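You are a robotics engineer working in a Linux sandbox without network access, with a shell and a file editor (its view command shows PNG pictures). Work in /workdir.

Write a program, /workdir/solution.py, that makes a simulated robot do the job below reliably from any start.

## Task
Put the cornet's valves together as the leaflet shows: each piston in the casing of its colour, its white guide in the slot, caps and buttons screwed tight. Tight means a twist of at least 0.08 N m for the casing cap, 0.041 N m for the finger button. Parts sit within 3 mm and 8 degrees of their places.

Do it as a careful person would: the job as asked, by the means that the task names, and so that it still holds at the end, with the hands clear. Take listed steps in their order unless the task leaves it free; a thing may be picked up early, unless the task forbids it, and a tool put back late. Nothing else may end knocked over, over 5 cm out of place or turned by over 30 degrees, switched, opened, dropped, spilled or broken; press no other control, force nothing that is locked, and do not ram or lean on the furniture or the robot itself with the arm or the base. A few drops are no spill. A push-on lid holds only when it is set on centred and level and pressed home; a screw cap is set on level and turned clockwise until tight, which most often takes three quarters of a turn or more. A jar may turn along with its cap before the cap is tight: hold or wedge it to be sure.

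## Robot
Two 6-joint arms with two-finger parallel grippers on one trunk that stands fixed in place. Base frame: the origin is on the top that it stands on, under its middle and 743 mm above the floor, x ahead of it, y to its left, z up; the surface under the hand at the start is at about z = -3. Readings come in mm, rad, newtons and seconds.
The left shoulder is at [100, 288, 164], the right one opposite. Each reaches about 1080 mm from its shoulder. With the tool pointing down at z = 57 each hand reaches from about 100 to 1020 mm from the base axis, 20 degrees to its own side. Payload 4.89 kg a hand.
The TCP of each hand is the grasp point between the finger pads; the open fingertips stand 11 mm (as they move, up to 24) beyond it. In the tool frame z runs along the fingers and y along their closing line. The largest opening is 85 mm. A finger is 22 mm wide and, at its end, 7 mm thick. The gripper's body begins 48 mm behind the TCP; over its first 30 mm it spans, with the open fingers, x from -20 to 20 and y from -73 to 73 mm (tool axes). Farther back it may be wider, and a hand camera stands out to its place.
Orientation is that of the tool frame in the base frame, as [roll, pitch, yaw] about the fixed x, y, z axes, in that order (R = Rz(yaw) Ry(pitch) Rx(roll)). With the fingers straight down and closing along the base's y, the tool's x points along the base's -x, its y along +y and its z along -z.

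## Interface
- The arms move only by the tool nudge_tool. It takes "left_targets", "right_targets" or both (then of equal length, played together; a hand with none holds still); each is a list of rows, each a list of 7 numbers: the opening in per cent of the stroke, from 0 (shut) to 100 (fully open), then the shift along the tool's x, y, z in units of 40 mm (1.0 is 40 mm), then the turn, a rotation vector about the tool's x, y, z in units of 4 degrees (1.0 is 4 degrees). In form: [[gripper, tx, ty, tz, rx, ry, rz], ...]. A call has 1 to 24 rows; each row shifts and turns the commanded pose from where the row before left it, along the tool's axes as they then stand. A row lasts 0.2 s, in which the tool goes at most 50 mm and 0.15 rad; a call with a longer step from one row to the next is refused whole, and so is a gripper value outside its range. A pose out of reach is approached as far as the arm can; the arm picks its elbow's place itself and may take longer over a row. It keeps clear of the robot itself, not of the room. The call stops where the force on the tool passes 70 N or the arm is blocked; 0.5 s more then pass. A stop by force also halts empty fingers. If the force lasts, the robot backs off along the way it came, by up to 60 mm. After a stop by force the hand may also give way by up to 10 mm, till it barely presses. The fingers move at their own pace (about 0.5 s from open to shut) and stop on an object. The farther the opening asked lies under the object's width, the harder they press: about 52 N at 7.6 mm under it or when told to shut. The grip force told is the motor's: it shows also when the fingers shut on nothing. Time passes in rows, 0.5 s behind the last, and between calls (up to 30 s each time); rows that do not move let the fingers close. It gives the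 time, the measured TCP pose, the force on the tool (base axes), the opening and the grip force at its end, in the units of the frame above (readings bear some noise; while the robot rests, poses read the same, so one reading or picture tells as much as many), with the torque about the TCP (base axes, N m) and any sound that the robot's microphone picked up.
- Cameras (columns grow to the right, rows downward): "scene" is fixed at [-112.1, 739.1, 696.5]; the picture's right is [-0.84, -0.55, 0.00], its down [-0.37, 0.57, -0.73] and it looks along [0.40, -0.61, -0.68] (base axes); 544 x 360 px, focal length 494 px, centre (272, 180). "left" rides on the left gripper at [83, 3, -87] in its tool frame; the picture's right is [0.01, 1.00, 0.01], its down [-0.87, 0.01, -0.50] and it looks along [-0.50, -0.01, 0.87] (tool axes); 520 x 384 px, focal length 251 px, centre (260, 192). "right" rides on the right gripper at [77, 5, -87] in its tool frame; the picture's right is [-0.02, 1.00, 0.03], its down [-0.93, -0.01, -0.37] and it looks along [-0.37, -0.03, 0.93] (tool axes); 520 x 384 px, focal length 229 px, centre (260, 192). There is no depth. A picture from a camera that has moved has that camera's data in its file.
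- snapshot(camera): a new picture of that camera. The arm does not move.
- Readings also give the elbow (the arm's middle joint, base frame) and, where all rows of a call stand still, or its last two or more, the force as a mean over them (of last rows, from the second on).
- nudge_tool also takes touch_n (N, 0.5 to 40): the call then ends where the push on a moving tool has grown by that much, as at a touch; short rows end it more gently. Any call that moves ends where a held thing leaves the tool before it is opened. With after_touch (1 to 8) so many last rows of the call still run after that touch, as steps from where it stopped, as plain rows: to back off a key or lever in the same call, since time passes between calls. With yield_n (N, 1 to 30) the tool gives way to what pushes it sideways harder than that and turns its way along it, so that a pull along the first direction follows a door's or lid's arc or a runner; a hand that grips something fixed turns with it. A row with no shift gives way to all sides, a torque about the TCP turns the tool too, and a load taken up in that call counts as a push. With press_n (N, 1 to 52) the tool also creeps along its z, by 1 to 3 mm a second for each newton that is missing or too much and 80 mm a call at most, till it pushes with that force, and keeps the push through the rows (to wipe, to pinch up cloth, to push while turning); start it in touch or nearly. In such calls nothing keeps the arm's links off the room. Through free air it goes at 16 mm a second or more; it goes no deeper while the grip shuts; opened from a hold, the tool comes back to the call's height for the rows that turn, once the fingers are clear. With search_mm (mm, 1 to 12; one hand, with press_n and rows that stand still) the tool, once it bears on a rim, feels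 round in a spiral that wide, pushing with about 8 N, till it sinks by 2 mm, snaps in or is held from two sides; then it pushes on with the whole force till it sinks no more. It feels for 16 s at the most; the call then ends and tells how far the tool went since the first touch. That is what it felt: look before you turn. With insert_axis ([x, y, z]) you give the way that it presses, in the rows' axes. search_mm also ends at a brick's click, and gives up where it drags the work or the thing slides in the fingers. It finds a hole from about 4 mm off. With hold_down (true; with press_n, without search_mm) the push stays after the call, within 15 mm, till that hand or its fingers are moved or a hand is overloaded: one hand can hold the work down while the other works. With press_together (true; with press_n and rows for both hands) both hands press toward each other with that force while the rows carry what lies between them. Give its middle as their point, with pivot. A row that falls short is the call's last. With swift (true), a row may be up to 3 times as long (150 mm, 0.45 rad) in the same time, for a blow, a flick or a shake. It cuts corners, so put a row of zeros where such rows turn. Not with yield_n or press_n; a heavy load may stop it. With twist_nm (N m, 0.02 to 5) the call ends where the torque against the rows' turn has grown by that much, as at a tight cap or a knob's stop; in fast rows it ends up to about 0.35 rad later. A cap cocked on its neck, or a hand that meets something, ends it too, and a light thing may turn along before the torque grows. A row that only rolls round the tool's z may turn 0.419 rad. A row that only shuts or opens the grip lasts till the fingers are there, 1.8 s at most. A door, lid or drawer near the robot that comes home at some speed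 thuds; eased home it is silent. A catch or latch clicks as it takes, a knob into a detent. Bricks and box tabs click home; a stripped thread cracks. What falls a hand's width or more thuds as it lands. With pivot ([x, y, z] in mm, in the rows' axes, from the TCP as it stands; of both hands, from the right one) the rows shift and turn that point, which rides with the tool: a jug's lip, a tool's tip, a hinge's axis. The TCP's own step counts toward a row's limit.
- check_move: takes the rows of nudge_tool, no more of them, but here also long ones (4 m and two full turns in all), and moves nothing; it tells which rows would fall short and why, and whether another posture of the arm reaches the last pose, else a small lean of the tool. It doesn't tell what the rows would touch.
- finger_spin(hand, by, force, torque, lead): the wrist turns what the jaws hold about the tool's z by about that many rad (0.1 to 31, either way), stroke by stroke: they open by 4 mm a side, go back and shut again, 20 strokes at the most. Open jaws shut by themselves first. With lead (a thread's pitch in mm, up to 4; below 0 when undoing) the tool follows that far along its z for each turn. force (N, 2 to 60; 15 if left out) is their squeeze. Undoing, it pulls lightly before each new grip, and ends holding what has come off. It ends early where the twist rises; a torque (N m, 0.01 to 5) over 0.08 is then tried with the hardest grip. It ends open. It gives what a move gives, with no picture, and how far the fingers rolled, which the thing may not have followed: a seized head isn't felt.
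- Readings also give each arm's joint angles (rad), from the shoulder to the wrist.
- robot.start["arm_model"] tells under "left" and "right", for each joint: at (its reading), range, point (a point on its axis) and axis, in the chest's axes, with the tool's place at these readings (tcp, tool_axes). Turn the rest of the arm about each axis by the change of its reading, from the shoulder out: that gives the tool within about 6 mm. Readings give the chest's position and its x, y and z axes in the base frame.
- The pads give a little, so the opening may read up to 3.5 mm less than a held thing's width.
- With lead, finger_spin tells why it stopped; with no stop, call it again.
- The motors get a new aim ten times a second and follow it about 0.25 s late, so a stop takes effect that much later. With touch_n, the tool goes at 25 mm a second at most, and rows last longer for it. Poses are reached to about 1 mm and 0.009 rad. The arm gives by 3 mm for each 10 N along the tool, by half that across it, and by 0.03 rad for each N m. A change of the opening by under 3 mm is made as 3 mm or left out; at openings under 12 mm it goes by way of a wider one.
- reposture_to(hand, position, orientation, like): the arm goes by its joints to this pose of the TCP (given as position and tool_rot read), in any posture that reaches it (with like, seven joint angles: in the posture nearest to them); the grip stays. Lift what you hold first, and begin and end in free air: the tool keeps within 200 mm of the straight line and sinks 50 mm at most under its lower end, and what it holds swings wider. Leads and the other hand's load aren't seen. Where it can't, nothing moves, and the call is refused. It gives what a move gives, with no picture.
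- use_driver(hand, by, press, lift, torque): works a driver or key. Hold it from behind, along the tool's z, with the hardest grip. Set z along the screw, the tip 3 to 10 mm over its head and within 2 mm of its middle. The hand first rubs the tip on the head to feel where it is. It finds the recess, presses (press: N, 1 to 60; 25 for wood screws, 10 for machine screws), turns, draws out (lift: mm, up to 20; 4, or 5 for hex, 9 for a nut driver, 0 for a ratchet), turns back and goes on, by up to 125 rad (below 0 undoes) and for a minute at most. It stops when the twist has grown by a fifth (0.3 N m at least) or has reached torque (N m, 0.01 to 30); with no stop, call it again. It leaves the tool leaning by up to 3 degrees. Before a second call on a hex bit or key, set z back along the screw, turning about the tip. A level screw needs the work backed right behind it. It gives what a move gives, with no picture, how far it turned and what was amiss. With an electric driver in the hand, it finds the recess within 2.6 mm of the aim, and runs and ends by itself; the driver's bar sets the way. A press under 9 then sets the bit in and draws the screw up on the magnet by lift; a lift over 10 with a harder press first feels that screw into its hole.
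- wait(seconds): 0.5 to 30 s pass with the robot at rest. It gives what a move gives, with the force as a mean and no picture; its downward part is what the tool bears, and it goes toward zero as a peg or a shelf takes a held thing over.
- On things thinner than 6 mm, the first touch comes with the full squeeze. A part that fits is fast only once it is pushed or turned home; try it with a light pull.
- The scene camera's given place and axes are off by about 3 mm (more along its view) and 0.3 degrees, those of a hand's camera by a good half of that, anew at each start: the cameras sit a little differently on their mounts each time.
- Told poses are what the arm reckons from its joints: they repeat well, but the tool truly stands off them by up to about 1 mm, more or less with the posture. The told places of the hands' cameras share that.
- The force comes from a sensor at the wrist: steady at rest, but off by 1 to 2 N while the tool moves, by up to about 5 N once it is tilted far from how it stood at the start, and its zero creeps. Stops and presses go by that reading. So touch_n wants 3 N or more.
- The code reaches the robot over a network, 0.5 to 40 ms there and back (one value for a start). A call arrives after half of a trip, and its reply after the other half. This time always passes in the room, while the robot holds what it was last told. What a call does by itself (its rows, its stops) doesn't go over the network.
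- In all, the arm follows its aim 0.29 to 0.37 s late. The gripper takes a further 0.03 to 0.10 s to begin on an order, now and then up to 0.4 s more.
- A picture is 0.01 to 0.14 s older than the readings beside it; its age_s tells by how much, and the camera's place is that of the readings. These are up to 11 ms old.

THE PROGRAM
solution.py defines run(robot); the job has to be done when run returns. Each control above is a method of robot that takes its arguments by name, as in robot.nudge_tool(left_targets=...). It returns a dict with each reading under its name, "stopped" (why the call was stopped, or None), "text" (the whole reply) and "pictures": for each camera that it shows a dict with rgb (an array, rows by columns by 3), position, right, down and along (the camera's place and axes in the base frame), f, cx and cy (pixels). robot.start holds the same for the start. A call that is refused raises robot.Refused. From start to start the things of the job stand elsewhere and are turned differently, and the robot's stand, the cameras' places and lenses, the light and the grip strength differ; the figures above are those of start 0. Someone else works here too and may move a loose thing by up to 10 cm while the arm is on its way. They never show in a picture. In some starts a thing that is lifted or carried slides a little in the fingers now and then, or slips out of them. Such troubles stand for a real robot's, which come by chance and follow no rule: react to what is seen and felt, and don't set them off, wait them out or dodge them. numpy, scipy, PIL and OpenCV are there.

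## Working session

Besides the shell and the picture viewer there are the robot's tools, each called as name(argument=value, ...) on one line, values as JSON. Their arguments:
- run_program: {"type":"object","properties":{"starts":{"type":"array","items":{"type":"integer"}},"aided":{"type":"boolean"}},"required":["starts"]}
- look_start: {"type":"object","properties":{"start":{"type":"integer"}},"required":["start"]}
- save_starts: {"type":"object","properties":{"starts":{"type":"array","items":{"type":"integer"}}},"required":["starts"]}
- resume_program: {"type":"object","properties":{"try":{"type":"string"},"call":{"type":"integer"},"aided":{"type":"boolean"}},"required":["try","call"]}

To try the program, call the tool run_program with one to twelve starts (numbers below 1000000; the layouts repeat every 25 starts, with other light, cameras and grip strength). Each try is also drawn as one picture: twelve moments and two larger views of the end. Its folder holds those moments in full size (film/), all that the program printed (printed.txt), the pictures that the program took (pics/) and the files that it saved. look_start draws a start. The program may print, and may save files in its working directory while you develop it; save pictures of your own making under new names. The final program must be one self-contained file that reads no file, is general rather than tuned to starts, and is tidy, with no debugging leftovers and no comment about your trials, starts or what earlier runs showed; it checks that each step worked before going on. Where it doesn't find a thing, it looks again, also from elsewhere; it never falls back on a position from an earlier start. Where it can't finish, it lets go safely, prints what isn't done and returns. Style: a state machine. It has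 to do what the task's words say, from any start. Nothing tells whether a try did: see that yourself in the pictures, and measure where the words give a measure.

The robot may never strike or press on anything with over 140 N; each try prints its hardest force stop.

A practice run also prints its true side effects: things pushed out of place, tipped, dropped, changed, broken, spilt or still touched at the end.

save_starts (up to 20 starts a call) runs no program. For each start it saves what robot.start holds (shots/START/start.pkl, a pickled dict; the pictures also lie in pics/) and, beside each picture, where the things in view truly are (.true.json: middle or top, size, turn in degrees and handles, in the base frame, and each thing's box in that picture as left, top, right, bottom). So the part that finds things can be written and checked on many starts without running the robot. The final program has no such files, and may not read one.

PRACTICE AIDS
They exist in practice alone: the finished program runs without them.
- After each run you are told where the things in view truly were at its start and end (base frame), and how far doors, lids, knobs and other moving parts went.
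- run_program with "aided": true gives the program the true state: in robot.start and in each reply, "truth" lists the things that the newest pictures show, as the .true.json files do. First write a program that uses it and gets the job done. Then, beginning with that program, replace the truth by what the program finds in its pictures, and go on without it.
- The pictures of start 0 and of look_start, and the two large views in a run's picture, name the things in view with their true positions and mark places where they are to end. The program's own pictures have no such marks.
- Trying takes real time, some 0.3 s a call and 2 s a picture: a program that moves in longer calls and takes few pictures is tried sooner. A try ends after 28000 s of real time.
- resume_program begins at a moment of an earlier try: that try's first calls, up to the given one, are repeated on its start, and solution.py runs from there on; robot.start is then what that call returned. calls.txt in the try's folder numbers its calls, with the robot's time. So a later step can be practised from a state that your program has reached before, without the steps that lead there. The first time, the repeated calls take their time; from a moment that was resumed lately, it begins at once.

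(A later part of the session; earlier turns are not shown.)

View /workdir/dev/m.png

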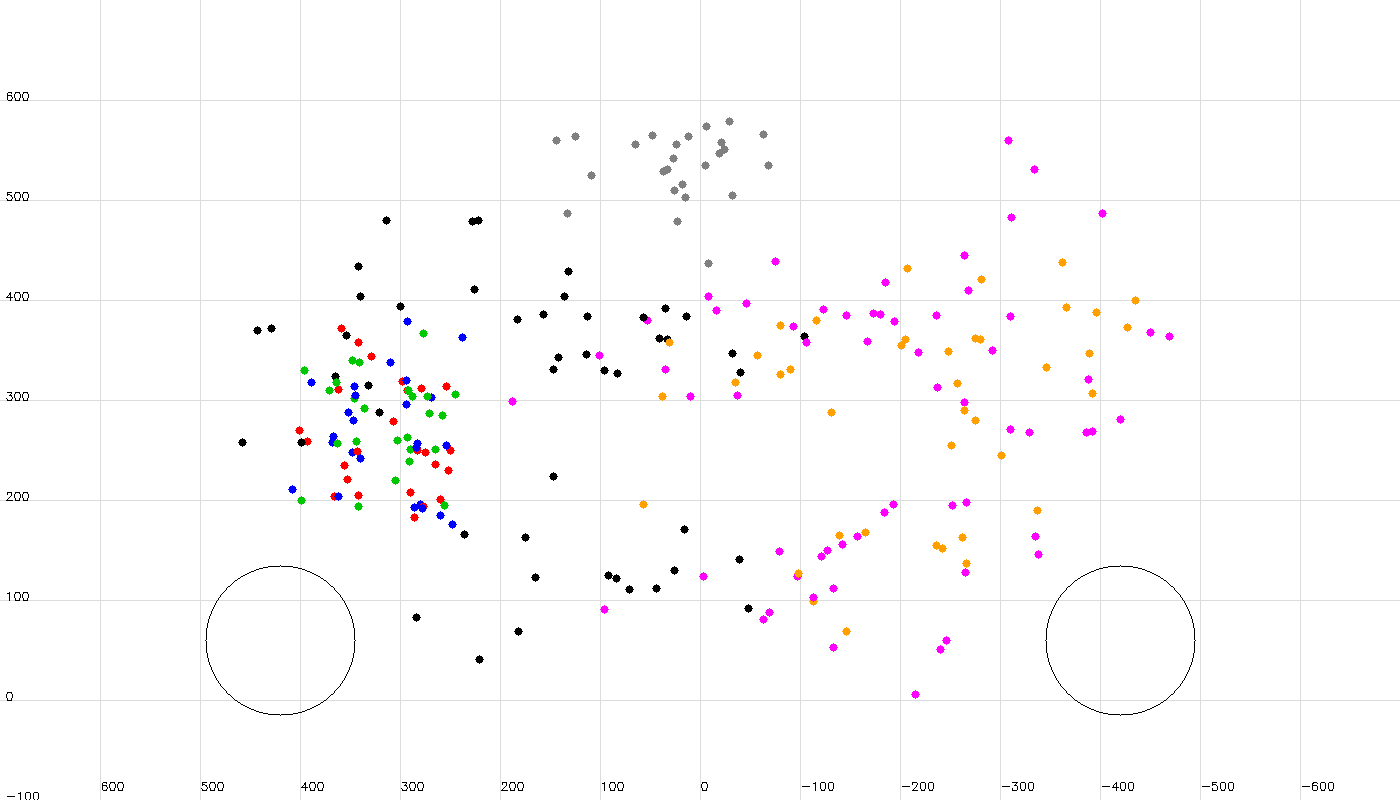

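```bash
cd /workdir; cat > dev/tab2.py <<'E'
import pickle, numpy as np, json
from scipy.spatial.transform import Rotation as Rot
for s in range(25):
    th={}
    for c in ['scene','left','right']:
        for t in json.load(open(f'shots/{s}/pics/000_{c}.true.json'))['things']:
            th[(t['name'],tuple(t['centre']))]=t
    d=pickle.load(open(f'shots/{s}/start.pkl','rb'))
    cams=[]
    for h in ['left','right']:
        R=Rot.from_euler('xyz',d[h+'_tool_rot']).as_matrix()
        p=d['pictures'][h]
        cams.append((np.round(R.T@(p['position']-d[h+'_position'])).astype(int).tolist(), np.round(R.T@p['along'],2).tolist()))
    lf=[t for t in th.values() if t['name']=='leaflet'][0]
    print(s,[ (t['name'][0],t['yaw']) for t in th.values() if 'piston' in t['name']],lf['centre'],lf['yaw'],cams)
    for t in th.values():
        if t['tilt'] and t['name'] in('casing cap','finger button','valve spring'): print('      ',t)
E
python3 dev/tab2.py | sed -e "s/'//g" -e 's/\.0\b//g'
```

```text
0 [(r, -62), (g, -147), (b, -77)] [510, 26, 130] -101 [([81, 3, -87], [-0.5, -0.01, 0.87]), ([75, 5, -87], [-0.37, -0.03, 0.93])]
1 [(r, -59), (g, -144), (b, -74)] [542, 27, 127] -99 [([76, 1, -80], [-0.35, 0.07, 0.93]), ([76, -1, -86], [-0.47, 0.03, 0.88])]
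2 [(r, -50), (g, -135), (b, -65)] [529, 37, 132] -87 [([73, 3, -83], [-0.42, 0, 0.91]), ([78, -3, -84], [-0.4, 0.05, 0.92])]
3 [(r, -60), (g, -145), (b, -75)] [437, -8, 129] -91 [([79, -6, -83], [-0.5, -0.06, 0.86]), ([80, 1, -88], [-0.37, -0.03, 0.93])]
       {name: finger button, centre: [317, -257, 5], size: [18, 18, 15], yaw: 91, tilt: 90, foot_top_z: [-7, 18], box: [240, 2, 251, 15]}
4 [(r, -53), (g, -138), (b, -68)] [531, 33, 131] -88 [([72, 3, -82], [-0.37, -0.03, 0.93]), ([76, 4, -85], [-0.39, 0.03, 0.92])]
5 [(r, -52), (g, -137), (b, -67)] [564, 125, 124] -84 [([76, 5, -86], [-0.41, -0.05, 0.91]), ([73, 2, -85], [-0.37, -0.06, 0.93])]
       {name: finger button, centre: [438, -362, -1], size: [18, 18, 15], yaw: 39, tilt: 180, foot_top_z: [-8, 7], box: [89, 63, 104, 76]}
       {name: casing cap, centre: [348, -218, 2], size: [27, 27, 11], yaw: -66, tilt: 25, foot_top_z: [-10, 14], box: [166, 0, 186, 11]}
6 [(r, -60), (g, -145), (b, -75)] [547, -19, 123] -103 [([81, 2, -87], [-0.5, -0.03, 0.87]), ([75, 0, -85], [-0.49, 0.07, 0.87])]
7 [(r, -53), (g, -138), (b, -68)] [558, -21, 128] -92 [([81, -5, -87], [-0.41, -0.03, 0.91]), ([83, 4, -87], [-0.4, 0.06, 0.92])]
8 [(r, -50), (g, -135), (b, -65)] [505, -32, 123] -93 [([75, -2, -82], [-0.39, -0.03, 0.92]), ([76, -2, -84], [-0.36, 0.01, 0.93])]
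9 [(r, -55), (g, -140), (b, -70)] [487, 133, 126] -89 [([72, 1, -81], [-0.41, 0.01, 0.91]), ([73, -6, -86], [-0.42, 0.03, 0.91])]
10 [(r, -52), (g, -137), (b, -67)] [516, 18, 124] -93 [([80, 6, -86], [-0.41, -0.01, 0.91]), ([77, -4, -86], [-0.49, 0.03, 0.87])]
11 [(r, -61), (g, -146), (b, -76)] [503, 15, 131] -101 [([76, 3, -81], [-0.43, -0, 0.91]), ([70, 0, -81], [-0.5, -0, 0.87])]
12 [(r, -51), (g, -136), (b, -66)] [551, -24, 126] -76 [([79, 5, -83], [-0.36, -0, 0.93]), ([75, 5, -82], [-0.47, 0.06, 0.88])]
       {name: finger button, centre: [155, -236, 0], size: [17, 17, 15], yaw: -166, tilt: 180, foot_top_z: [-7, 8]}
13 [(r, -58), (g, -143), (b, -73)] [560, 144, 125] -88 [([74, -3, -84], [-0.46, -0.03, 0.89]), ([78, -5, -82], [-0.44, 0.02, 0.9])]
14 [(r, -52), (g, -137), (b, -67)] [574, -6, 125] -83 [([80, 0, -81], [-0.43, -0, 0.9]), ([79, 5, -86], [-0.48, 0.05, 0.87])]
       {name: finger button, centre: [163, -262, -1], size: [17, 17, 14], yaw: -133, tilt: 180, foot_top_z: [-8, 6]}
       {name: casing cap, centre: [313, -237, 2], size: [25, 25, 10], yaw: -95, tilt: 24, foot_top_z: [-9, 12]}
15 [(r, -50), (g, -135), (b, -65)] [579, -29, 123] -88 [([76, -5, -84], [-0.38, 0.03, 0.93]), ([82, -4, -85], [-0.5, 0, 0.86])]
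16 [(r, -61), (g, -146), (b, -76)] [566, -63, 132] -97 [([72, 1, -84], [-0.46, 0.05, 0.89]), ([78, -4, -83], [-0.38, -0.02, 0.93])]
17 [(r, -48), (g, -133), (b, -63)] [565, 48, 132] -73 [([80, 3, -87], [-0.51, -0.01, 0.86]), ([78, -3, -87], [-0.49, -0.05, 0.87])]
18 [(r, -59), (g, -144), (b, -74)] [535, -5, 124] -95 [([76, -2, -86], [-0.46, -0.02, 0.89]), ([76, -5, -81], [-0.48, -0.04, 0.88])]
19 [(r, -56), (g, -141), (b, -71)] [535, -68, 125] -99 [([76, 5, -87], [-0.35, -0.02, 0.94]), ([81, -1, -85], [-0.38, -0.04, 0.92])]
20 [(r, -61), (g, -146), (b, -76)] [564, 12, 123] -93 [([79, -2, -81], [-0.4, -0.02, 0.92]), ([75, 4, -85], [-0.42, -0.01, 0.91])]
21 [(r, -53), (g, -138), (b, -68)] [525, 109, 126] -89 [([83, -6, -87], [-0.42, 0.04, 0.91]), ([76, 4, -86], [-0.38, 0, 0.92])]
22 [(r, -58), (g, -143), (b, -73)] [479, 23, 131] -100 [([81, -3, -82], [-0.49, -0.01, 0.87]), ([76, 4, -84], [-0.48, -0, 0.88])]
23 [(r, -59), (g, -144), (b, -74)] [556, 65, 124] -102 [([74, 1, -86], [-0.43, -0.07, 0.9]), ([73, -5, -86], [-0.4, -0.06, 0.92])]
       {name: finger button, centre: [290, -264, 8], size: [17, 17, 14], yaw: 78, tilt: 90, foot_top_z: [-4, 19], box: [184, 15, 195, 27]}
24 [(r, -54), (g, -139), (b, -69)] [556, 24, 126] -84 [([72, -6, -83], [-0.48, -0.05, 0.87]), ([77, -3, -83], [-0.38, -0.05, 0.92])]
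       {name: casing cap, centre: [188, -184, 3], size: [25, 25, 10], yaw: 137, tilt: 27, foot_top_z: [-9, 15]}
```

```bash
cd /workdir; cat > dev/xlib.py <<'E'
import numpy as np, cv2, pickle, math
from scipy.spatial.transform import Rotation as Rot
DOWN=np.diag([-1.,1.,-1.])
def Rz(d): return Rot.from_euler('z',d,degrees=True).as_matrix()
def Ry(d): return Rot.from_euler('y',d,degrees=True).as_matrix()
def Rx(d): return Rot.from_euler('x',d,degrees=True).as_matrix()
def ori(yaw=0,pitch=0): return Rz(yaw)@Ry(-pitch)@DOWN
class X:
    def __init__(s,robot):
        s.r=robot; s.last=robot.start; s.grip={h:min(100,robot.start[h+'_finger_gap']/0.85) for h in('left','right')}; s.n=0
    def pose(s,h): return np.array(s.last[h+'_position']),Rot.from_euler('xyz',s.last[h+'_tool_rot']).as_matrix()
    def rows(s,h,p,R,g=None,step=45,ang=0.14):
        p0,R0=s.pose(h); p=p0 if p is None else np.array(p,float); R=R0 if R is None else R
        if g is not None: s.grip[h]=min(100,g/0.85)
        rv=Rot.from_matrix(R0.T@R).as_rotvec()
        n=max(1,math.ceil(np.linalg.norm(p-p0)/step),math.ceil(np.linalg.norm(rv)/ang))
        out=[]
        for i in range(n):
            Ri=R0@Rot.from_rotvec(rv*i/n).as_matrix()
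            out.append([s.grip[h],*(Ri.T@(p-p0)/n/40),*(np.degrees(rv/n)/4)])
        return [[float(v) for v in r] for r in out]
    def go(s,h,p=None,R=None,g=None,step=45,ang=0.14,**kw):
        for _ in range(6):
            rows=s.rows(h,p,R,g,step,ang)
            s.last=s.r.nudge_tool(**{h+'_targets':rows[:24]},**kw)
            if s.last['stopped']: print('STOP',s.last['stopped']); break
            if len(rows)<=24: break
        return s.last
    def show(s,h,tag=''):
        l=s.last; print(tag,'t',l['t'],l[h+'_position'],l[h+'_tool_rot'],'F',l[h+'_wrist_force'],'T',l[h+'_wrist_torque'],'gap',l[h+'_finger_gap'],l[h+'_grasp_force'],l['stopped'])
    def snap(s,c,name):
        o=s.r.snapshot(camera=c); p=dict(o['pictures'][c]); p['truth']=o.get('truth'); p['cam']=c
        if c!='scene': p['tcp'],p['R']=s.pose(c); p['gap']=s.last[c+'_finger_gap']
        pickle.dump(p,open(name+'.pkl','wb')); return p
E
cat > dev/e1.py <<'E'
def run(robot):
    x=X(robot)
    print(robot.start.get('truth'))
    o=x.go('left',[300,330,330],ori()); print(o['text']); print(o.keys(), o['pictures'].keys())
    x.go('right',[400,0,380],ori())
    x.go('right',[370,40,260],ori(-11,38)); x.show('right')
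    x.snap('right','leaf')
    for i,(dy,dz) in enumerate([(110,45),(0,45),(-110,45),(110,-45),(0,-45),(-110,-45)]):
        x.go('right',[445+dz*0.5+dy*0.19,36+dy,185+dz],ori(-11,38)); x.show('right')
        x.snap('right','leaf%d'%i)
    x.go('right',[370,0,300],ori(-11,38))
    x.go('right',[300,40,250],ori(0,0)); p=x.snap('right','top'); print(p['truth'])
    x.snap('scene','sc')
E
cat dev/xlib.py dev/e1.py > solution.py
```

```text
(no output)
```

run_program(starts=[0], aided=true)

```text
start 0: the program ran to its end; ended at 16 s after 20 calls; force stops 0; side effects: none; picture: runs/004_start0/film.png
truly, at the start (base frame, mm): valve spring middle [365.0, 354.0, 25.0], turned 161.0 degrees; red piston middle [270.0, 401.0, 61.0], turned -62.0 degrees; valve spring middle [381.0, 183.0, 17.0], turned -51.0 degrees; green piston middle [330.0, 396.0, 61.0], turned -147.0 degrees; valve spring middle [288.0, 321.0, 25.0], turned -89.0 degrees; blue piston middle [211.0, 408.0, 61.0], turned -77.0 degrees; casing cap middle [299.0, 188.0, 3.0], turned 28.0 degrees; finger button middle [345.0, -57.0, 5.0], turned 66.0 degrees; casing cap middle [345.0, 101.0, 3.0], turned -167.0 degrees; casing cap middle [91.0, 96.0, 3.0], turned -67.0 degrees; finger button middle [168.0, -165.0, 13.0], turned 169.0 degrees; leaflet middle [510.0, 26.0, 130.0], turned -101.0 degrees
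truly, at the end (base frame, mm): valve spring middle [365.0, 354.0, 25.0], turned 161.0 degrees; red piston middle [270.0, 401.0, 61.0], turned -62.0 degrees; valve spring middle [381.0, 183.0, 17.0], turned -51.0 degrees; green piston middle [330.0, 396.0, 61.0], turned -147.0 degrees; valve spring middle [288.0, 321.0, 25.0], turned -89.0 degrees; blue piston middle [211.0, 408.0, 61.0], turned -77.0 degrees; casing cap middle [299.0, 188.0, 3.0], turned 28.0 degrees; finger button middle [345.0, -57.0, 5.0], turned 66.0 degrees; casing cap middle [345.0, 101.0, 3.0], turned -167.0 degrees; casing cap middle [91.0, 96.0, 3.0], turned -67.0 degrees; finger button middle [168.0, -165.0, 13.0], turned 169.0 degrees; leaflet middle [510.0, 26.0, 130.0], turned -101.0 degrees
", 'chest position', 'chest axes', 'truth', 'pictures']) dict_keys([])
 t 3.9 [369.5, 39.8, 260.2] [-3.141, 0.665, 2.948] F [0.6, -1.2, -1.7] T [0.07, -0.04, 0.09] gap 85.3 0.1 None
 t 5.4 [488.9, 146.3, 228.5] [-3.14, 0.661, 2.948] F [0.0, -1.6, -1.7] T [0.1, -0.12, 0.13] gap 85.3 0.0 None
 t 6.6 [467.1, 35.6, 230.9] [3.136, 0.665, 2.95] F [0.5, -0.9, -1.7] T [0.06, -0.04, 0.04] gap 85.3 0.1 None
 t 7.9 [447.4, -74.2, 230.4] [-3.14, 0.66, 2.953] F [0.6, -1.0, -2.1] T [0.04, -0.06, 0.04] gap 85.3 0.0 None
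 t 9.7 [443.5, 146.1, 139.2] [-3.131, 0.665, 2.95] F [0.9, -1.8, -1.9] T [0.14, -0.06, 0.11] gap 85.3 0.0 None
 t 11.2 [422.6, 36.0, 139.4] [3.133, 0.663, 2.948] F [0.4, -0.7, -1.9] T [0.01, -0.08, 0.04] gap 85.3 0.0 None
 t 12.6 [401.9, -74.3, 140.3] [-3.14, 0.663, 2.948] F [0.8, -0.8, -1.6] T [0.04, 0.0, 0.04] gap 85.3 0.1 None
[{'name': 'valve spring', 'centre': [365.0, 354.0, 25.0], 'size': [16.0, 16.0, 39.0], 'yaw': 161.0, 'tilt': 0, 'foot_top_z': [6.0, 45.0]}, {'name': 'red piston', 'centre': [270.0, 401.0, 61.0], 'size': [18.0, 20.0, 102.0], 'yaw': -62.0, 'tilt': 0, 'foot_top_z': [10.0, 112.0]}, {'name': 'valve spring', 'centre': [381.0, 183.0, 17.0], 'size': [16.0, 16.0, 39.0], 'yaw': -51.0, 'tilt': 0, 'foot_top_z': [-3.0, 36.0]}, {'name': 'green piston', 'centre': [330.0, 396.0, 61.0], 'size': [18.0, 20.0, 102.0], 'yaw': -147.0, 'tilt': 0, 'foot_top_z': [10.0, 112.0]}, {'name': 'valve spring', 'centre': [288.0, 321.0, 25.0], 'size': [16.0, 16.0, 39.0], 'yaw': -89.0, 'tilt': 0, 'foot_top_z': [6.0, 45.0]}, {'name': 'blue piston', 'centre': [211.0, 408.0, 61.0], 'size': [18.0, 20.0, 102.0], 'yaw': -77.0, 'tilt': 0, 'foot_top_z': [10.0, 112.0]}, {'name': 'casing cap', 'centre': [299.0, 188.0, 3.0], 'size': [27.0, 27.0, 11.0], 'yaw': 28.0, 'tilt': 0, 'foot_top_z': [-3.0, 8.0]}, {'name': 'finger button', 'centre': [345.0, -57.0, 5.0], 'size': [18.0, 18.0, 16.0], 'yaw': 66.0, 'tilt': 0, 'foot_top_z': [-3.0, 13.0]}, {'name': 'casing cap', 'centre': [345.0, 101.0, 3.0], 'size': [27.0, 27.0, 11.0], 'yaw': -167.0, 'tilt': 0, 'foot_top_z': [-3.0, 8.0]}, {'name': 'casing cap', 'centre': [91.0, 96.0, 3.0], 'size': [27.0, 27.0, 11.0], 'yaw': -67.0, 'tilt': 0, 'foot_top_z': [-3.0, 8.0]}, {'name': 'finger button', 'centre': [168.0, -165.0, 13.0], 'size': [18.0, 18.0, 16.0], 'yaw':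 169.0, 'tilt': 0, 'foot_top_z': [5.0, 21.0]}, {'name': 'leaflet', 'centre': [510.0, 26.0, 130.0], 'size': [420.0, 193.0, 265.0], 'yaw': -101.0, 'tilt': 0, 'foot_top_z': [-3.0, 263.0]}]
```

```bash
cd /workdir; ls runs/004_start0 runs/004_start0/pics; head -c 1800 runs/004_start0/printed.txt; cat > dev/v.py <<'E'
import sys,pickle,cv2,numpy as np,glob
# v.py scale cols files...
sc=float(sys.argv[1]); cols=int(sys.argv[2]); ims=[]
for f in sys.argv[3:]:
    crop=None
    if '@' in f: f,c=f.split('@'); crop=list(map(int,c.split(',')))
    im=pickle.load(open(f,'rb'))['rgb'][:,:,::-1] if f.endswith('pkl') else cv2.imread(f)
    if crop: im=im[crop[1]:crop[1]+crop[3],crop[0]:crop[0]+crop[2]]
    im=cv2.resize(im,None,fx=sc,fy=sc,interpolation=cv2.INTER_CUBIC if sc>1 else cv2.INTER_AREA)
    cv2.putText(im,f.split('/')[-1][:-4],(3,14),0,0.5,(0,255,255),1); ims.append(im)
H=max(i.shape[0] for i in ims);W=max(i.shape[1] for i in ims)
rows=-(-len(ims)//cols); out=np.zeros((rows*H,cols*W,3),np.uint8)
for k,i in enumerate(ims): out[k//cols*H:k//cols*H+i.shape[0],k%cols*W:k%cols*W+i.shape[1]]=i
cv2.imwrite('/workdir/dev/m.png',out)
E
python3 dev/v.py 3 1 runs/004_start0/leaf.pkl; python3 -c "
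import cv2; cv2.imwrite('dev/m.png',cv2.imread('dev/m.png')[::-1,::-1])"
```

```text
runs/004_start0:
calls.txt
film
film.png
leaf.pkl
leaf0.pkl
leaf1.pkl
leaf2.pkl
leaf3.pkl
leaf4.pkl
leaf5.pkl
pics
printed.txt
sc.pkl
solution.py
top.pkl

runs/004_start0/pics:
000_left.json
000_left.png
000_right.json
000_right.png
000_scene.json
000_scene.png
004_right.json
004_right.png
007_right.json
007_right.png
009_right.json
009_right.png
011_right.json
011_right.png
013_right.json
013_right.png
016_right.json
016_right.png
018_right.json
018_right.png
021_right.json
021_right.png
022_scene.json
022_scene.png
[{'name': 'valve spring', 'centre': [365.0, 354.0, 25.0], 'size': [16.0, 16.0, 39.0], 'yaw': 161.0, 'tilt': 0, 'foot_top_z': [6.0, 45.0]}, {'name': 'red piston', 'centre': [270.0, 401.0, 61.0], 'size': [18.0, 20.0, 102.0], 'yaw': -62.0, 'tilt': 0, 'foot_top_z': [10.0, 112.0]}, {'name': 'valve spring', 'centre': [381.0, 183.0, 17.0], 'size': [16.0, 16.0, 39.0], 'yaw': -51.0, 'tilt': 0, 'foot_top_z': [-3.0, 36.0]}, {'name': 'green piston', 'centre': [330.0, 396.0, 61.0], 'size': [18.0, 20.0, 102.0], 'yaw': -147.0, 'tilt': 0, 'foot_top_z': [10.0, 112.0]}, {'name': 'valve spring', 'centre': [288.0, 321.0, 25.0], 'size': [16.0, 16.0, 39.0], 'yaw': -89.0, 'tilt': 0, 'foot_top_z': [6.0, 45.0]}, {'name': 'blue piston', 'centre': [211.0, 408.0, 61.0], 'size': [18.0, 20.0, 102.0], 'yaw': -77.0, 'tilt': 0, 'foot_top_z': [10.0, 112.0]}, {'name': 'casing cap', 'centre': [299.0, 188.0, 3.0], 'size': [27.0, 27.0, 11.0], 'yaw': 28.0, 'tilt': 0, 'foot_top_z': [-3.0, 8.0]}, {'name': 'finger button', 'centre': [345.0, -57.0, 5.0], 'size': [18.0, 18.0, 16.0], 'yaw': 66.0, 'tilt': 0, 'foot_top_z': [-3.0, 13.0]}, {'name': 'casing cap', 'centre': [345.0, 101.0, 3.0], 'size': [27.0, 27.0, 11.0], 'yaw':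 -167.0, 'tilt': 0, 'foot_top_z': [-3.0, 8.0]}, {'name': 'casing cap', 'centre': [91.0, 96.0, 3.0], 'size': [27.0, 27.0, 11.0], 'yaw': -67.0, 'tilt': 0, 'foot_top_z': [-3.0, 8.0]}, {'name': 'finger button', 'centre': [168.0, -165.0, 13.0], 'size': [18.0, 18.0, 16.0], 'yaw': 169.0, 'tilt': 0, 'foot_top_z': [5.0, 21.0]}, {'name': 'leaflet', 'centre': [510.0, 26.0, 130.0], 'size': [420.0, 193.0, 265.0], 'yaw': -101.0, 'tilt': 0, 'foot_top_z': [-3.0, 263.0]}]
t: 1.3
left_position: [300.2, 329.8, 329.4]
left_tool_rot: [3.14, -0.002, 3.142]
left_wrist_force: [-0.5, -0.9, -0.1]
left_wrist_torque: [0.1, 
```

View /workdir/dev/m.png

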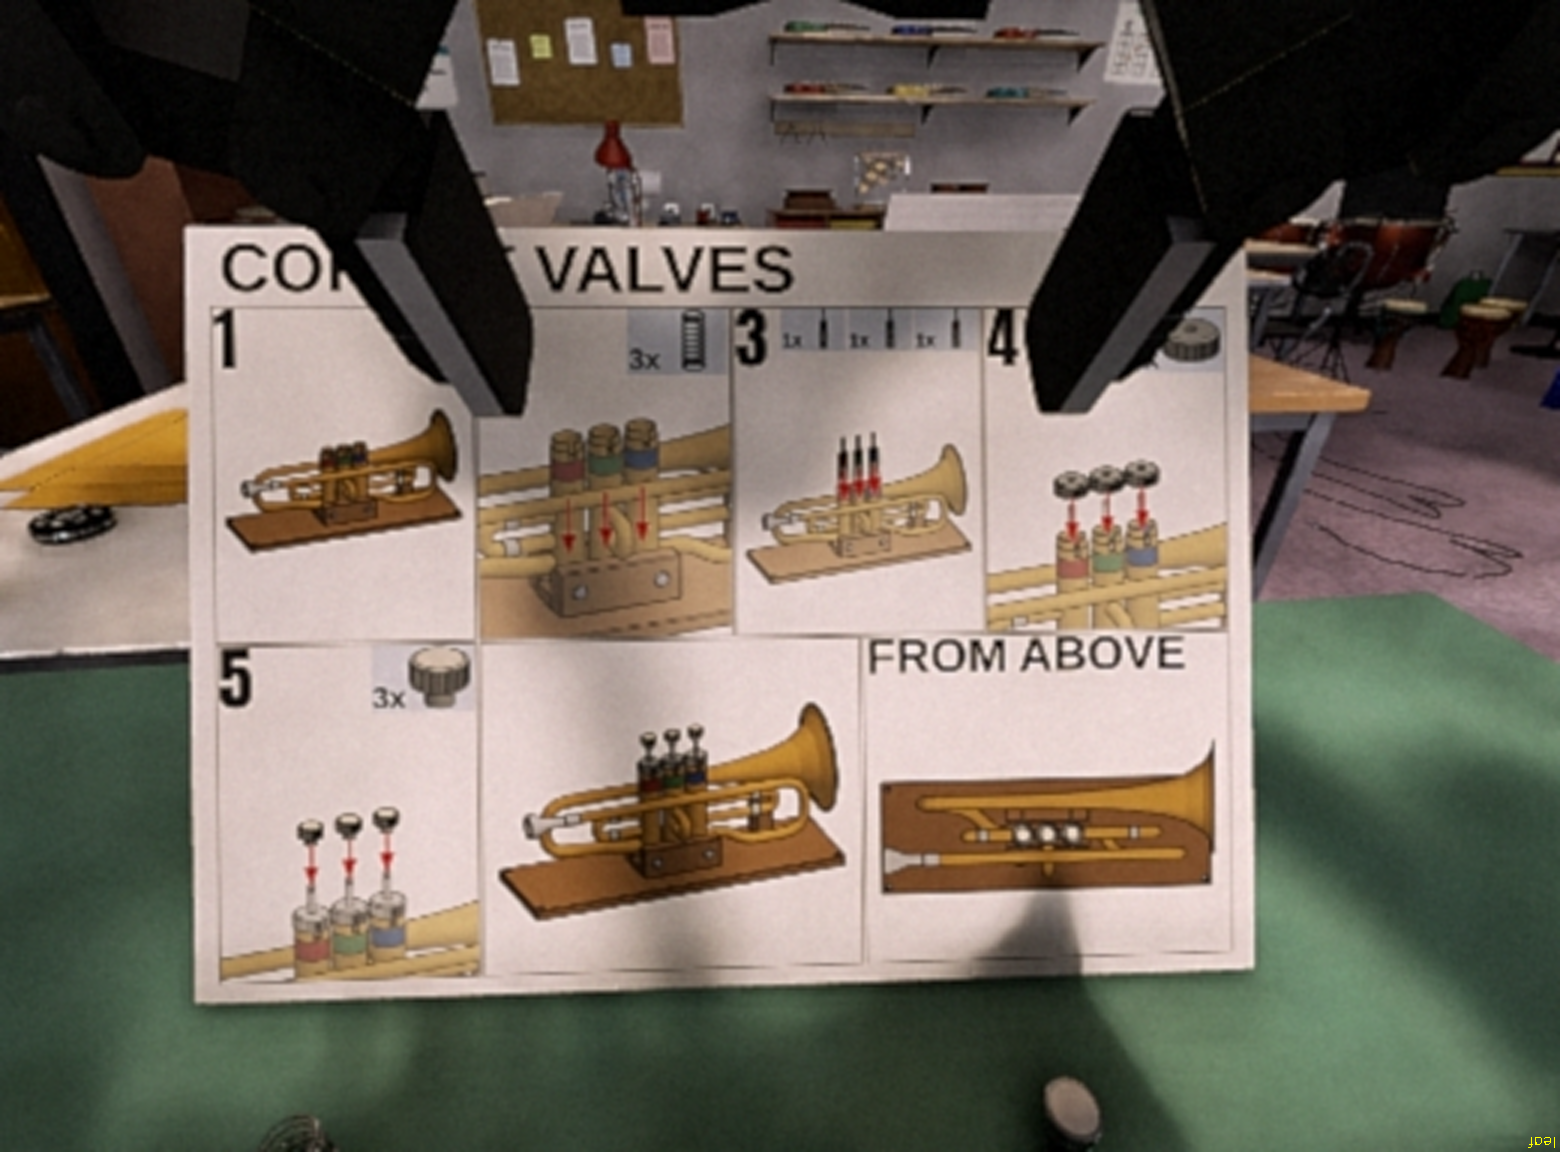

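```bash
cd /workdir; r=runs/004_start0; python3 dev/v.py 1.5 2 $r/leaf1.pkl $r/leaf2.pkl $r/leaf3.pkl $r/top.pkl; python3 -c "
import cv2; cv2.imwrite('dev/m.png',cv2.imread('dev/m.png')[::-1,::-1])"; sed -n 2,30p $r/printed.txt | cut -c1-700; cat $r/calls.txt | cut -c1-200 | head -8
```

```text
t: 1.3
left_position: [300.2, 329.8, 329.4]
left_tool_rot: [3.14, -0.002, 3.142]
left_wrist_force: [-0.5, -0.9, -0.1]
left_wrist_torque: [0.1, -0.08, 0.01]
left_finger_gap: 85.3
left_grasp_force: 0.1
left_joint angles: [-0.188, -0.674, 0.0, 2.051, 1.375, 1.573, -0.188]
left_elbow: [-199.1, 363.3, 496.1]
right_position: [474.2, 16.9, 392.9]
right_tool_rot: [3.14, 0.0, -3.141]
right_wrist_force: [-0.3, -0.1, -0.1]
right_wrist_torque: [0.01, -0.03, 0.0]
right_finger_gap: 85.3
right_grasp_force: 0.0
right_joint angles: [0.586, 0.236, 0.0, 1.189, 1.424, 1.569, 0.588]
right_elbow: [139.1, -359.2, 576.9]
left joints allow a turn about the tool's z of: [2.793, -3.142]
chest position: [-0.0, -0.1, 163.8]
chest axes: [[1.0, -0.0001, 0.0], [0.0001, 1.0, 0.0], [0.0, 0.0, 1.0]]
dict_keys(['stopped', 'text', 't', 'left_position', 'left_tool_rot', 'left_wrist_force', 'left_wrist_torque', 'left_finger_gap', 'left_grasp_force', 'left_joint angles', 'left_elbow', 'right_position', 'right_tool_rot', 'right_wrist_force', 'right_wrist_torque', 'right_finger_gap', 'right_grasp_force', 'right_joint angles', 'right_elbow', "left joints allow a turn about the tool's z of", 'chest position', 'chest axes', 'truth', 'pictures']) dict_keys([])
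 t 3.9 [369.5, 39.8, 260.2] [-3.141, 0.665, 2.948] F [0.6, -1.2, -1.7] T [0.07, -0.04, 0.09] gap 85.3 0.1 None
 t 5.4 [488.9, 146.3, 228.5] [-3.14, 0.661, 2.948] F [0.0, -1.6, -1.7] T [0.1, -0.12, 0.13] gap 85.3 0.0 None
 t 6.6 [467.1, 35.6, 230.9] [3.136, 0.665, 2.95] F [0.5, -0.9, -1.7] T [0.06, -0.04, 0.04] gap 85.3 0.1 None
 t 7.9 [447.4, -74.2, 230.4] [-3.14, 0.66, 2.953] F [0.6, -1.0, -2.1] T [0.04, -0.06, 0.04] gap 85.3 0.0 None
 t 9.7 [443.5, 146.1, 139.2] [-3.131, 0.665, 2.95] F [0.9, -1.8, -1.9] T [0.14, -0.06, 0.11] gap 85.3 0.0 None
 t 11.2 [422.6, 36.0, 139.4] [3.133, 0.663, 2.948] F [0.4, -0.7, -1.9] T [0.01, -0.08, 0.04] gap 85.3 0.0 None
 t 12.6 [401.9, -74.3, 140.3] [-3.14, 0.663, 2.948] F [0.8, -0.8, -1.6] T [0.04, 0.0, 0.04] gap 85.3 0.1 None
[{'name': 'valve spring', 'centre': [365.0, 354.0, 25.0], 'size': [16.0, 16.0, 39.0], 'yaw': 161.0, 'tilt': 0, 'foot_top_z': [6.0, 45.0]}, {'name': 'red piston', 'centre': [270.0, 401.0, 61.0], 'size': [18.0, 20.0, 102.0], 'yaw': -62.0, 'tilt': 0, 'foot_top_z': [10.0, 112.0]}, {'name': 'valve spring', 'centre': [381.0, 183.0, 17.0], 'size': [16.0, 16.0, 39.0], 'yaw': -51.0, 'tilt': 0, 'foot_top_z': [-3.0, 36.0]}, {'name': 'green piston', 'centre': [330.0, 396.0, 61.0], 'size': [18.0, 20.0, 102.0], 'yaw': -147.0, 'tilt': 0, 'foot_top_z': [10.0, 112.0]}, {'name': 'valve spring', 'centre': [288.0, 321.0, 25.0], 'size': [16.0, 16.0, 39.0], 'yaw': -89.0, 'tilt': 0, 'foot_top_z': [6.0, 45.0]}, {'n
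1 1.3 s nudge_tool
2 2.3 s nudge_tool
3 3.9 s nudge_tool
4 3.9 s snapshot
5 5.4 s nudge_tool
6 5.4 s snapshot
7 6.6 s nudge_tool
8 6.6 s snapshot
```

View /workdir/dev/m.png

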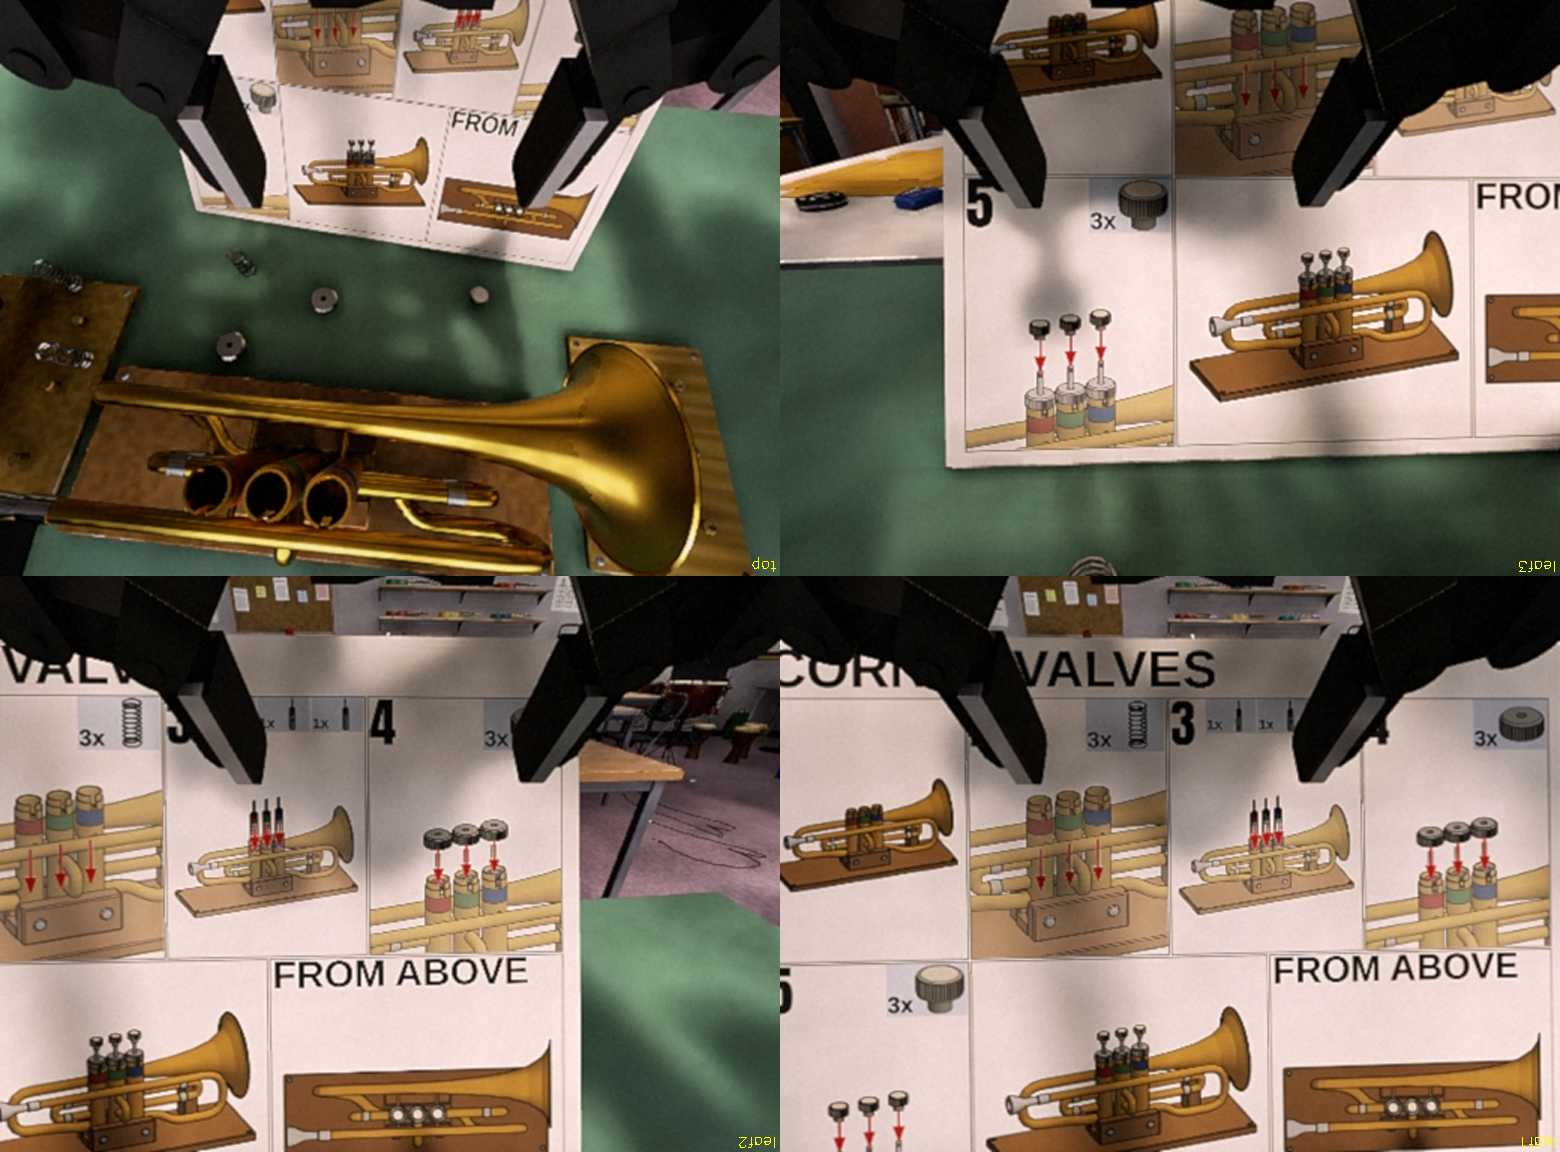

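```bash
cd /workdir; cat > dev/e1.py <<'E'
def run(robot):
    x=X(robot)
    x.go('left',[300,400,230],ori()); x.snap('left','p0')
    x.go('left',[300,400,135],ori()); x.snap('left','p1')
    x.go('left',[270,401,135],ori(90)); x.snap('left','p2')
    x.go('left',[270,401,135],ori(90,25)); x.snap('left','p3')
    x.go('left',[270,401,135],ori(0,0)); x.snap('left','p4')
    x.go('left',[270,401,135],ori(-90,0)); x.snap('left','p5')
    x.go('left',[270,410,110],ori(-90,30)); x.snap('left','p6')
    x.go('left',[270,401,160],ori(-90,0))
    x.go('left',[365,354,160],ori(-150,0))
    x.go('left',[380,345,120],ori(-150,0)); x.snap('left','s0')
    x.go('left',[300,450,300],ori(0,0))
    x.go('right',[330,40,380],ori())
    x.go('right',[240,70,250],ori()); x.snap('right','c0')
    x.go('right',[240,70,175],ori()); x.snap('right','c1')
    x.go('right',[290,70,175],ori()); x.snap('right','c2')
    x.go('right',[220,70,175],ori(0,25)); x.snap('right','c3')
    x.go('right',[345,101,200],ori(0,0))
    x.go('right',[345,101,160],ori(90,0))
    x.go('right',[350,101,100],ori(90,0),g=40); x.snap('right','k0')
    x.go('right',[350,101,40],ori(90,0)); x.snap('right','k1')
    x.go('right',[370,170,60],ori(90,0)); x.snap('right','s1')
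    x.go('right',[355,-40,140],ori(90,0)); x.snap('right','b0')
    x.go('right',[300,-40,240],ori(0,0))
    x.go('right',[260,-200,200],ori(0,0),g=85); x.snap('right','t0')
E
cat dev/xlib.py dev/e1.py > solution.py
```

```text
(no output)
```

run_program(starts=[0])

```text
start 0: the program ran to its end; ended at 42 s after 41 calls; force stops 0; side effects: pressed on cornet with the arm or base; picture: runs/005_start0/film.png
truly, at the start (base frame, mm): valve spring middle [365.0, 354.0, 25.0], turned 161.0 degrees; red piston middle [270.0, 401.0, 61.0], turned -62.0 degrees; valve spring middle [381.0, 183.0, 17.0], turned -51.0 degrees; green piston middle [330.0, 396.0, 61.0], turned -147.0 degrees; valve spring middle [288.0, 321.0, 25.0], turned -89.0 degrees; blue piston middle [211.0, 408.0, 61.0], turned -77.0 degrees; casing cap middle [299.0, 188.0, 3.0], turned 28.0 degrees; finger button middle [345.0, -57.0, 5.0], turned 66.0 degrees; casing cap middle [345.0, 101.0, 3.0], turned -167.0 degrees; casing cap middle [91.0, 96.0, 3.0], turned -67.0 degrees; finger button middle [168.0, -165.0, 13.0], turned 169.0 degrees; leaflet middle [510.0, 26.0, 130.0], turned -101.0 degrees
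truly, at the end (base frame, mm): valve spring middle [365.0, 354.0, 25.0], turned 161.0 degrees; red piston middle [270.0, 401.0, 61.0], turned -62.0 degrees; valve spring middle [381.0, 183.0, 17.0], turned -51.0 degrees; green piston middle [330.0, 396.0, 61.0], turned -147.0 degrees; valve spring middle [288.0, 321.0, 25.0], turned -89.0 degrees; blue piston middle [211.0, 408.0, 61.0], turned -77.0 degrees; casing cap middle [299.0, 188.0, 3.0], turned 28.0 degrees; finger button middle [345.0, -57.0, 5.0], turned 66.0 degrees; casing cap middle [345.0, 101.0, 3.0], turned -167.0 degrees; finger button middle [168.0, -165.0, 13.0], turned 169.0 degrees; leaflet middle [510.0, 26.0, 130.0], turned -101.0 degrees
STOP stopped in row 3 (left hand): the arm was blocked (upper arm on something outside); the commanded pose is now the measured one
STOP stopped in row 3 (left hand): the arm was blocked (upper arm on something outside); the commanded pose is now the measured one
STOP stopped in row 4 (left hand): the arm was blocked (upper arm on something outside); the commanded pose is now the measured one
STOP stopped in row 9 (left hand): the arm was blocked (upper arm on something outside); the commanded pose is now the measured one
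STOP stopped in row 4 (left hand): the arm was blocked (upper arm on something outside); the commanded pose is now the measured one
STOP stopped in row 2 (left hand): the arm was blocked (upper arm on something outside); the commanded pose is now the measured one
STOP stopped in row 2 (left hand): the arm was blocked (upper arm on something outside); the commanded pose is now the measured one
```

View /workdir/runs/005_start0/film.png

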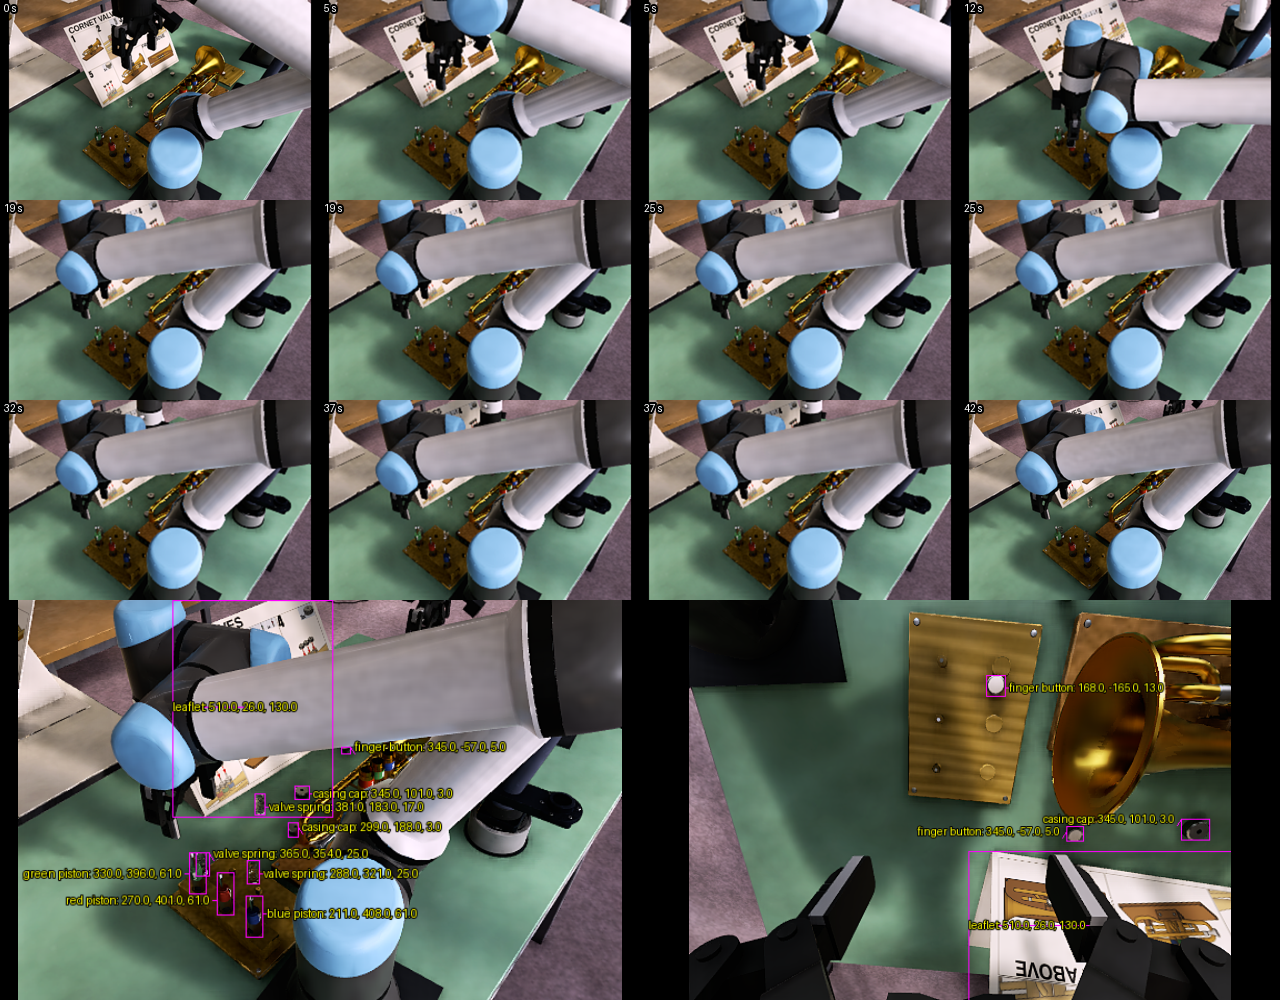

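```bash
cd /workdir; r=runs/005_start0; python3 dev/v.py 1 3 $r/p[0-6].pkl $r/s0.pkl $r/t0.pkl; ls $r/film; python3 -c "
import cv2,glob
print([cv2.imread(f).shape for f in glob.glob('$r/film/*')])"
```

```text
00_0s.png
01_5s.png
02_5s.png
03_12s.png
04_19s.png
05_19s.png
06_25s.png
07_25s.png
08_32s.png
09_37s.png
10_37s.png
11_42s.png
[(400, 640, 3), (400, 640, 3), (400, 640, 3), (400, 640, 3), (400, 640, 3), (400, 640, 3), (400, 640, 3), (400, 640, 3), (400, 640, 3), (400, 640, 3), (400, 640, 3), (400, 640, 3)]
```

View /workdir/dev/m.png

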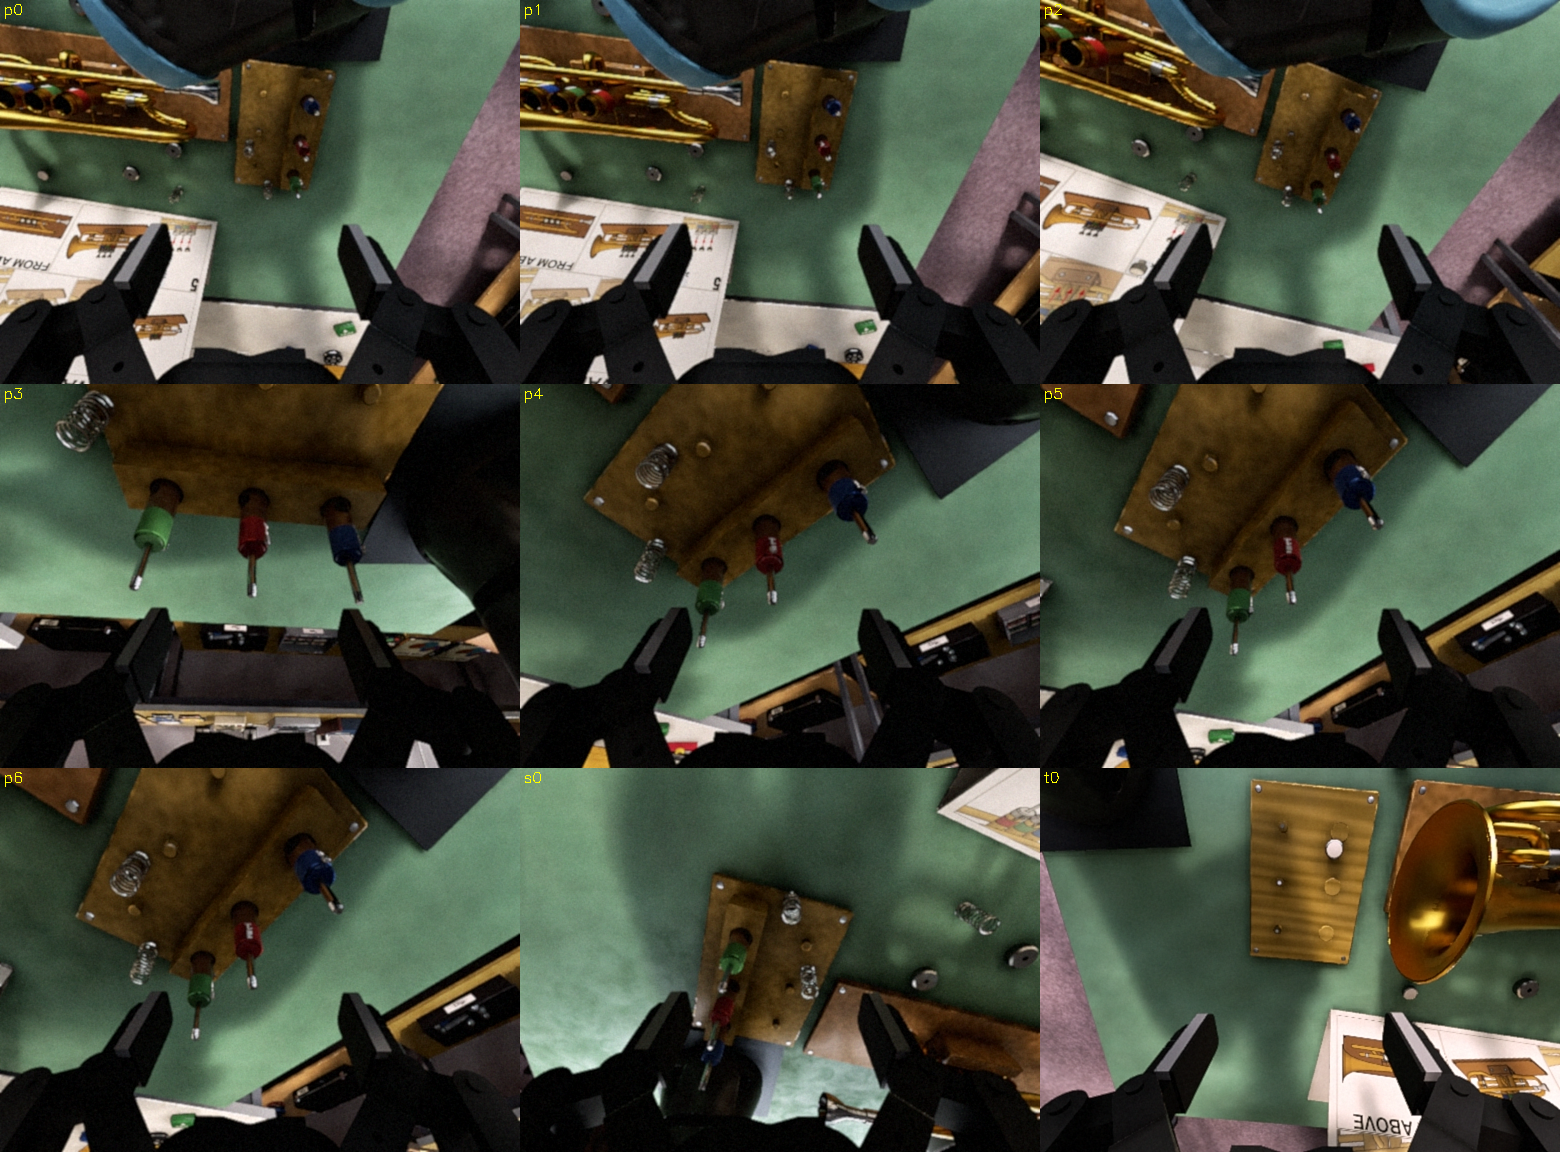

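```bash
cd /workdir; r=runs/005_start0; python3 dev/v.py 2.5 2 $r/c1.pkl@110,40,300,220 $r/c2.pkl@110,0,300,220 $r/c3.pkl@110,40,300,220 $r/p3.pkl@100,60,300,220
```

```text
(no output)
```

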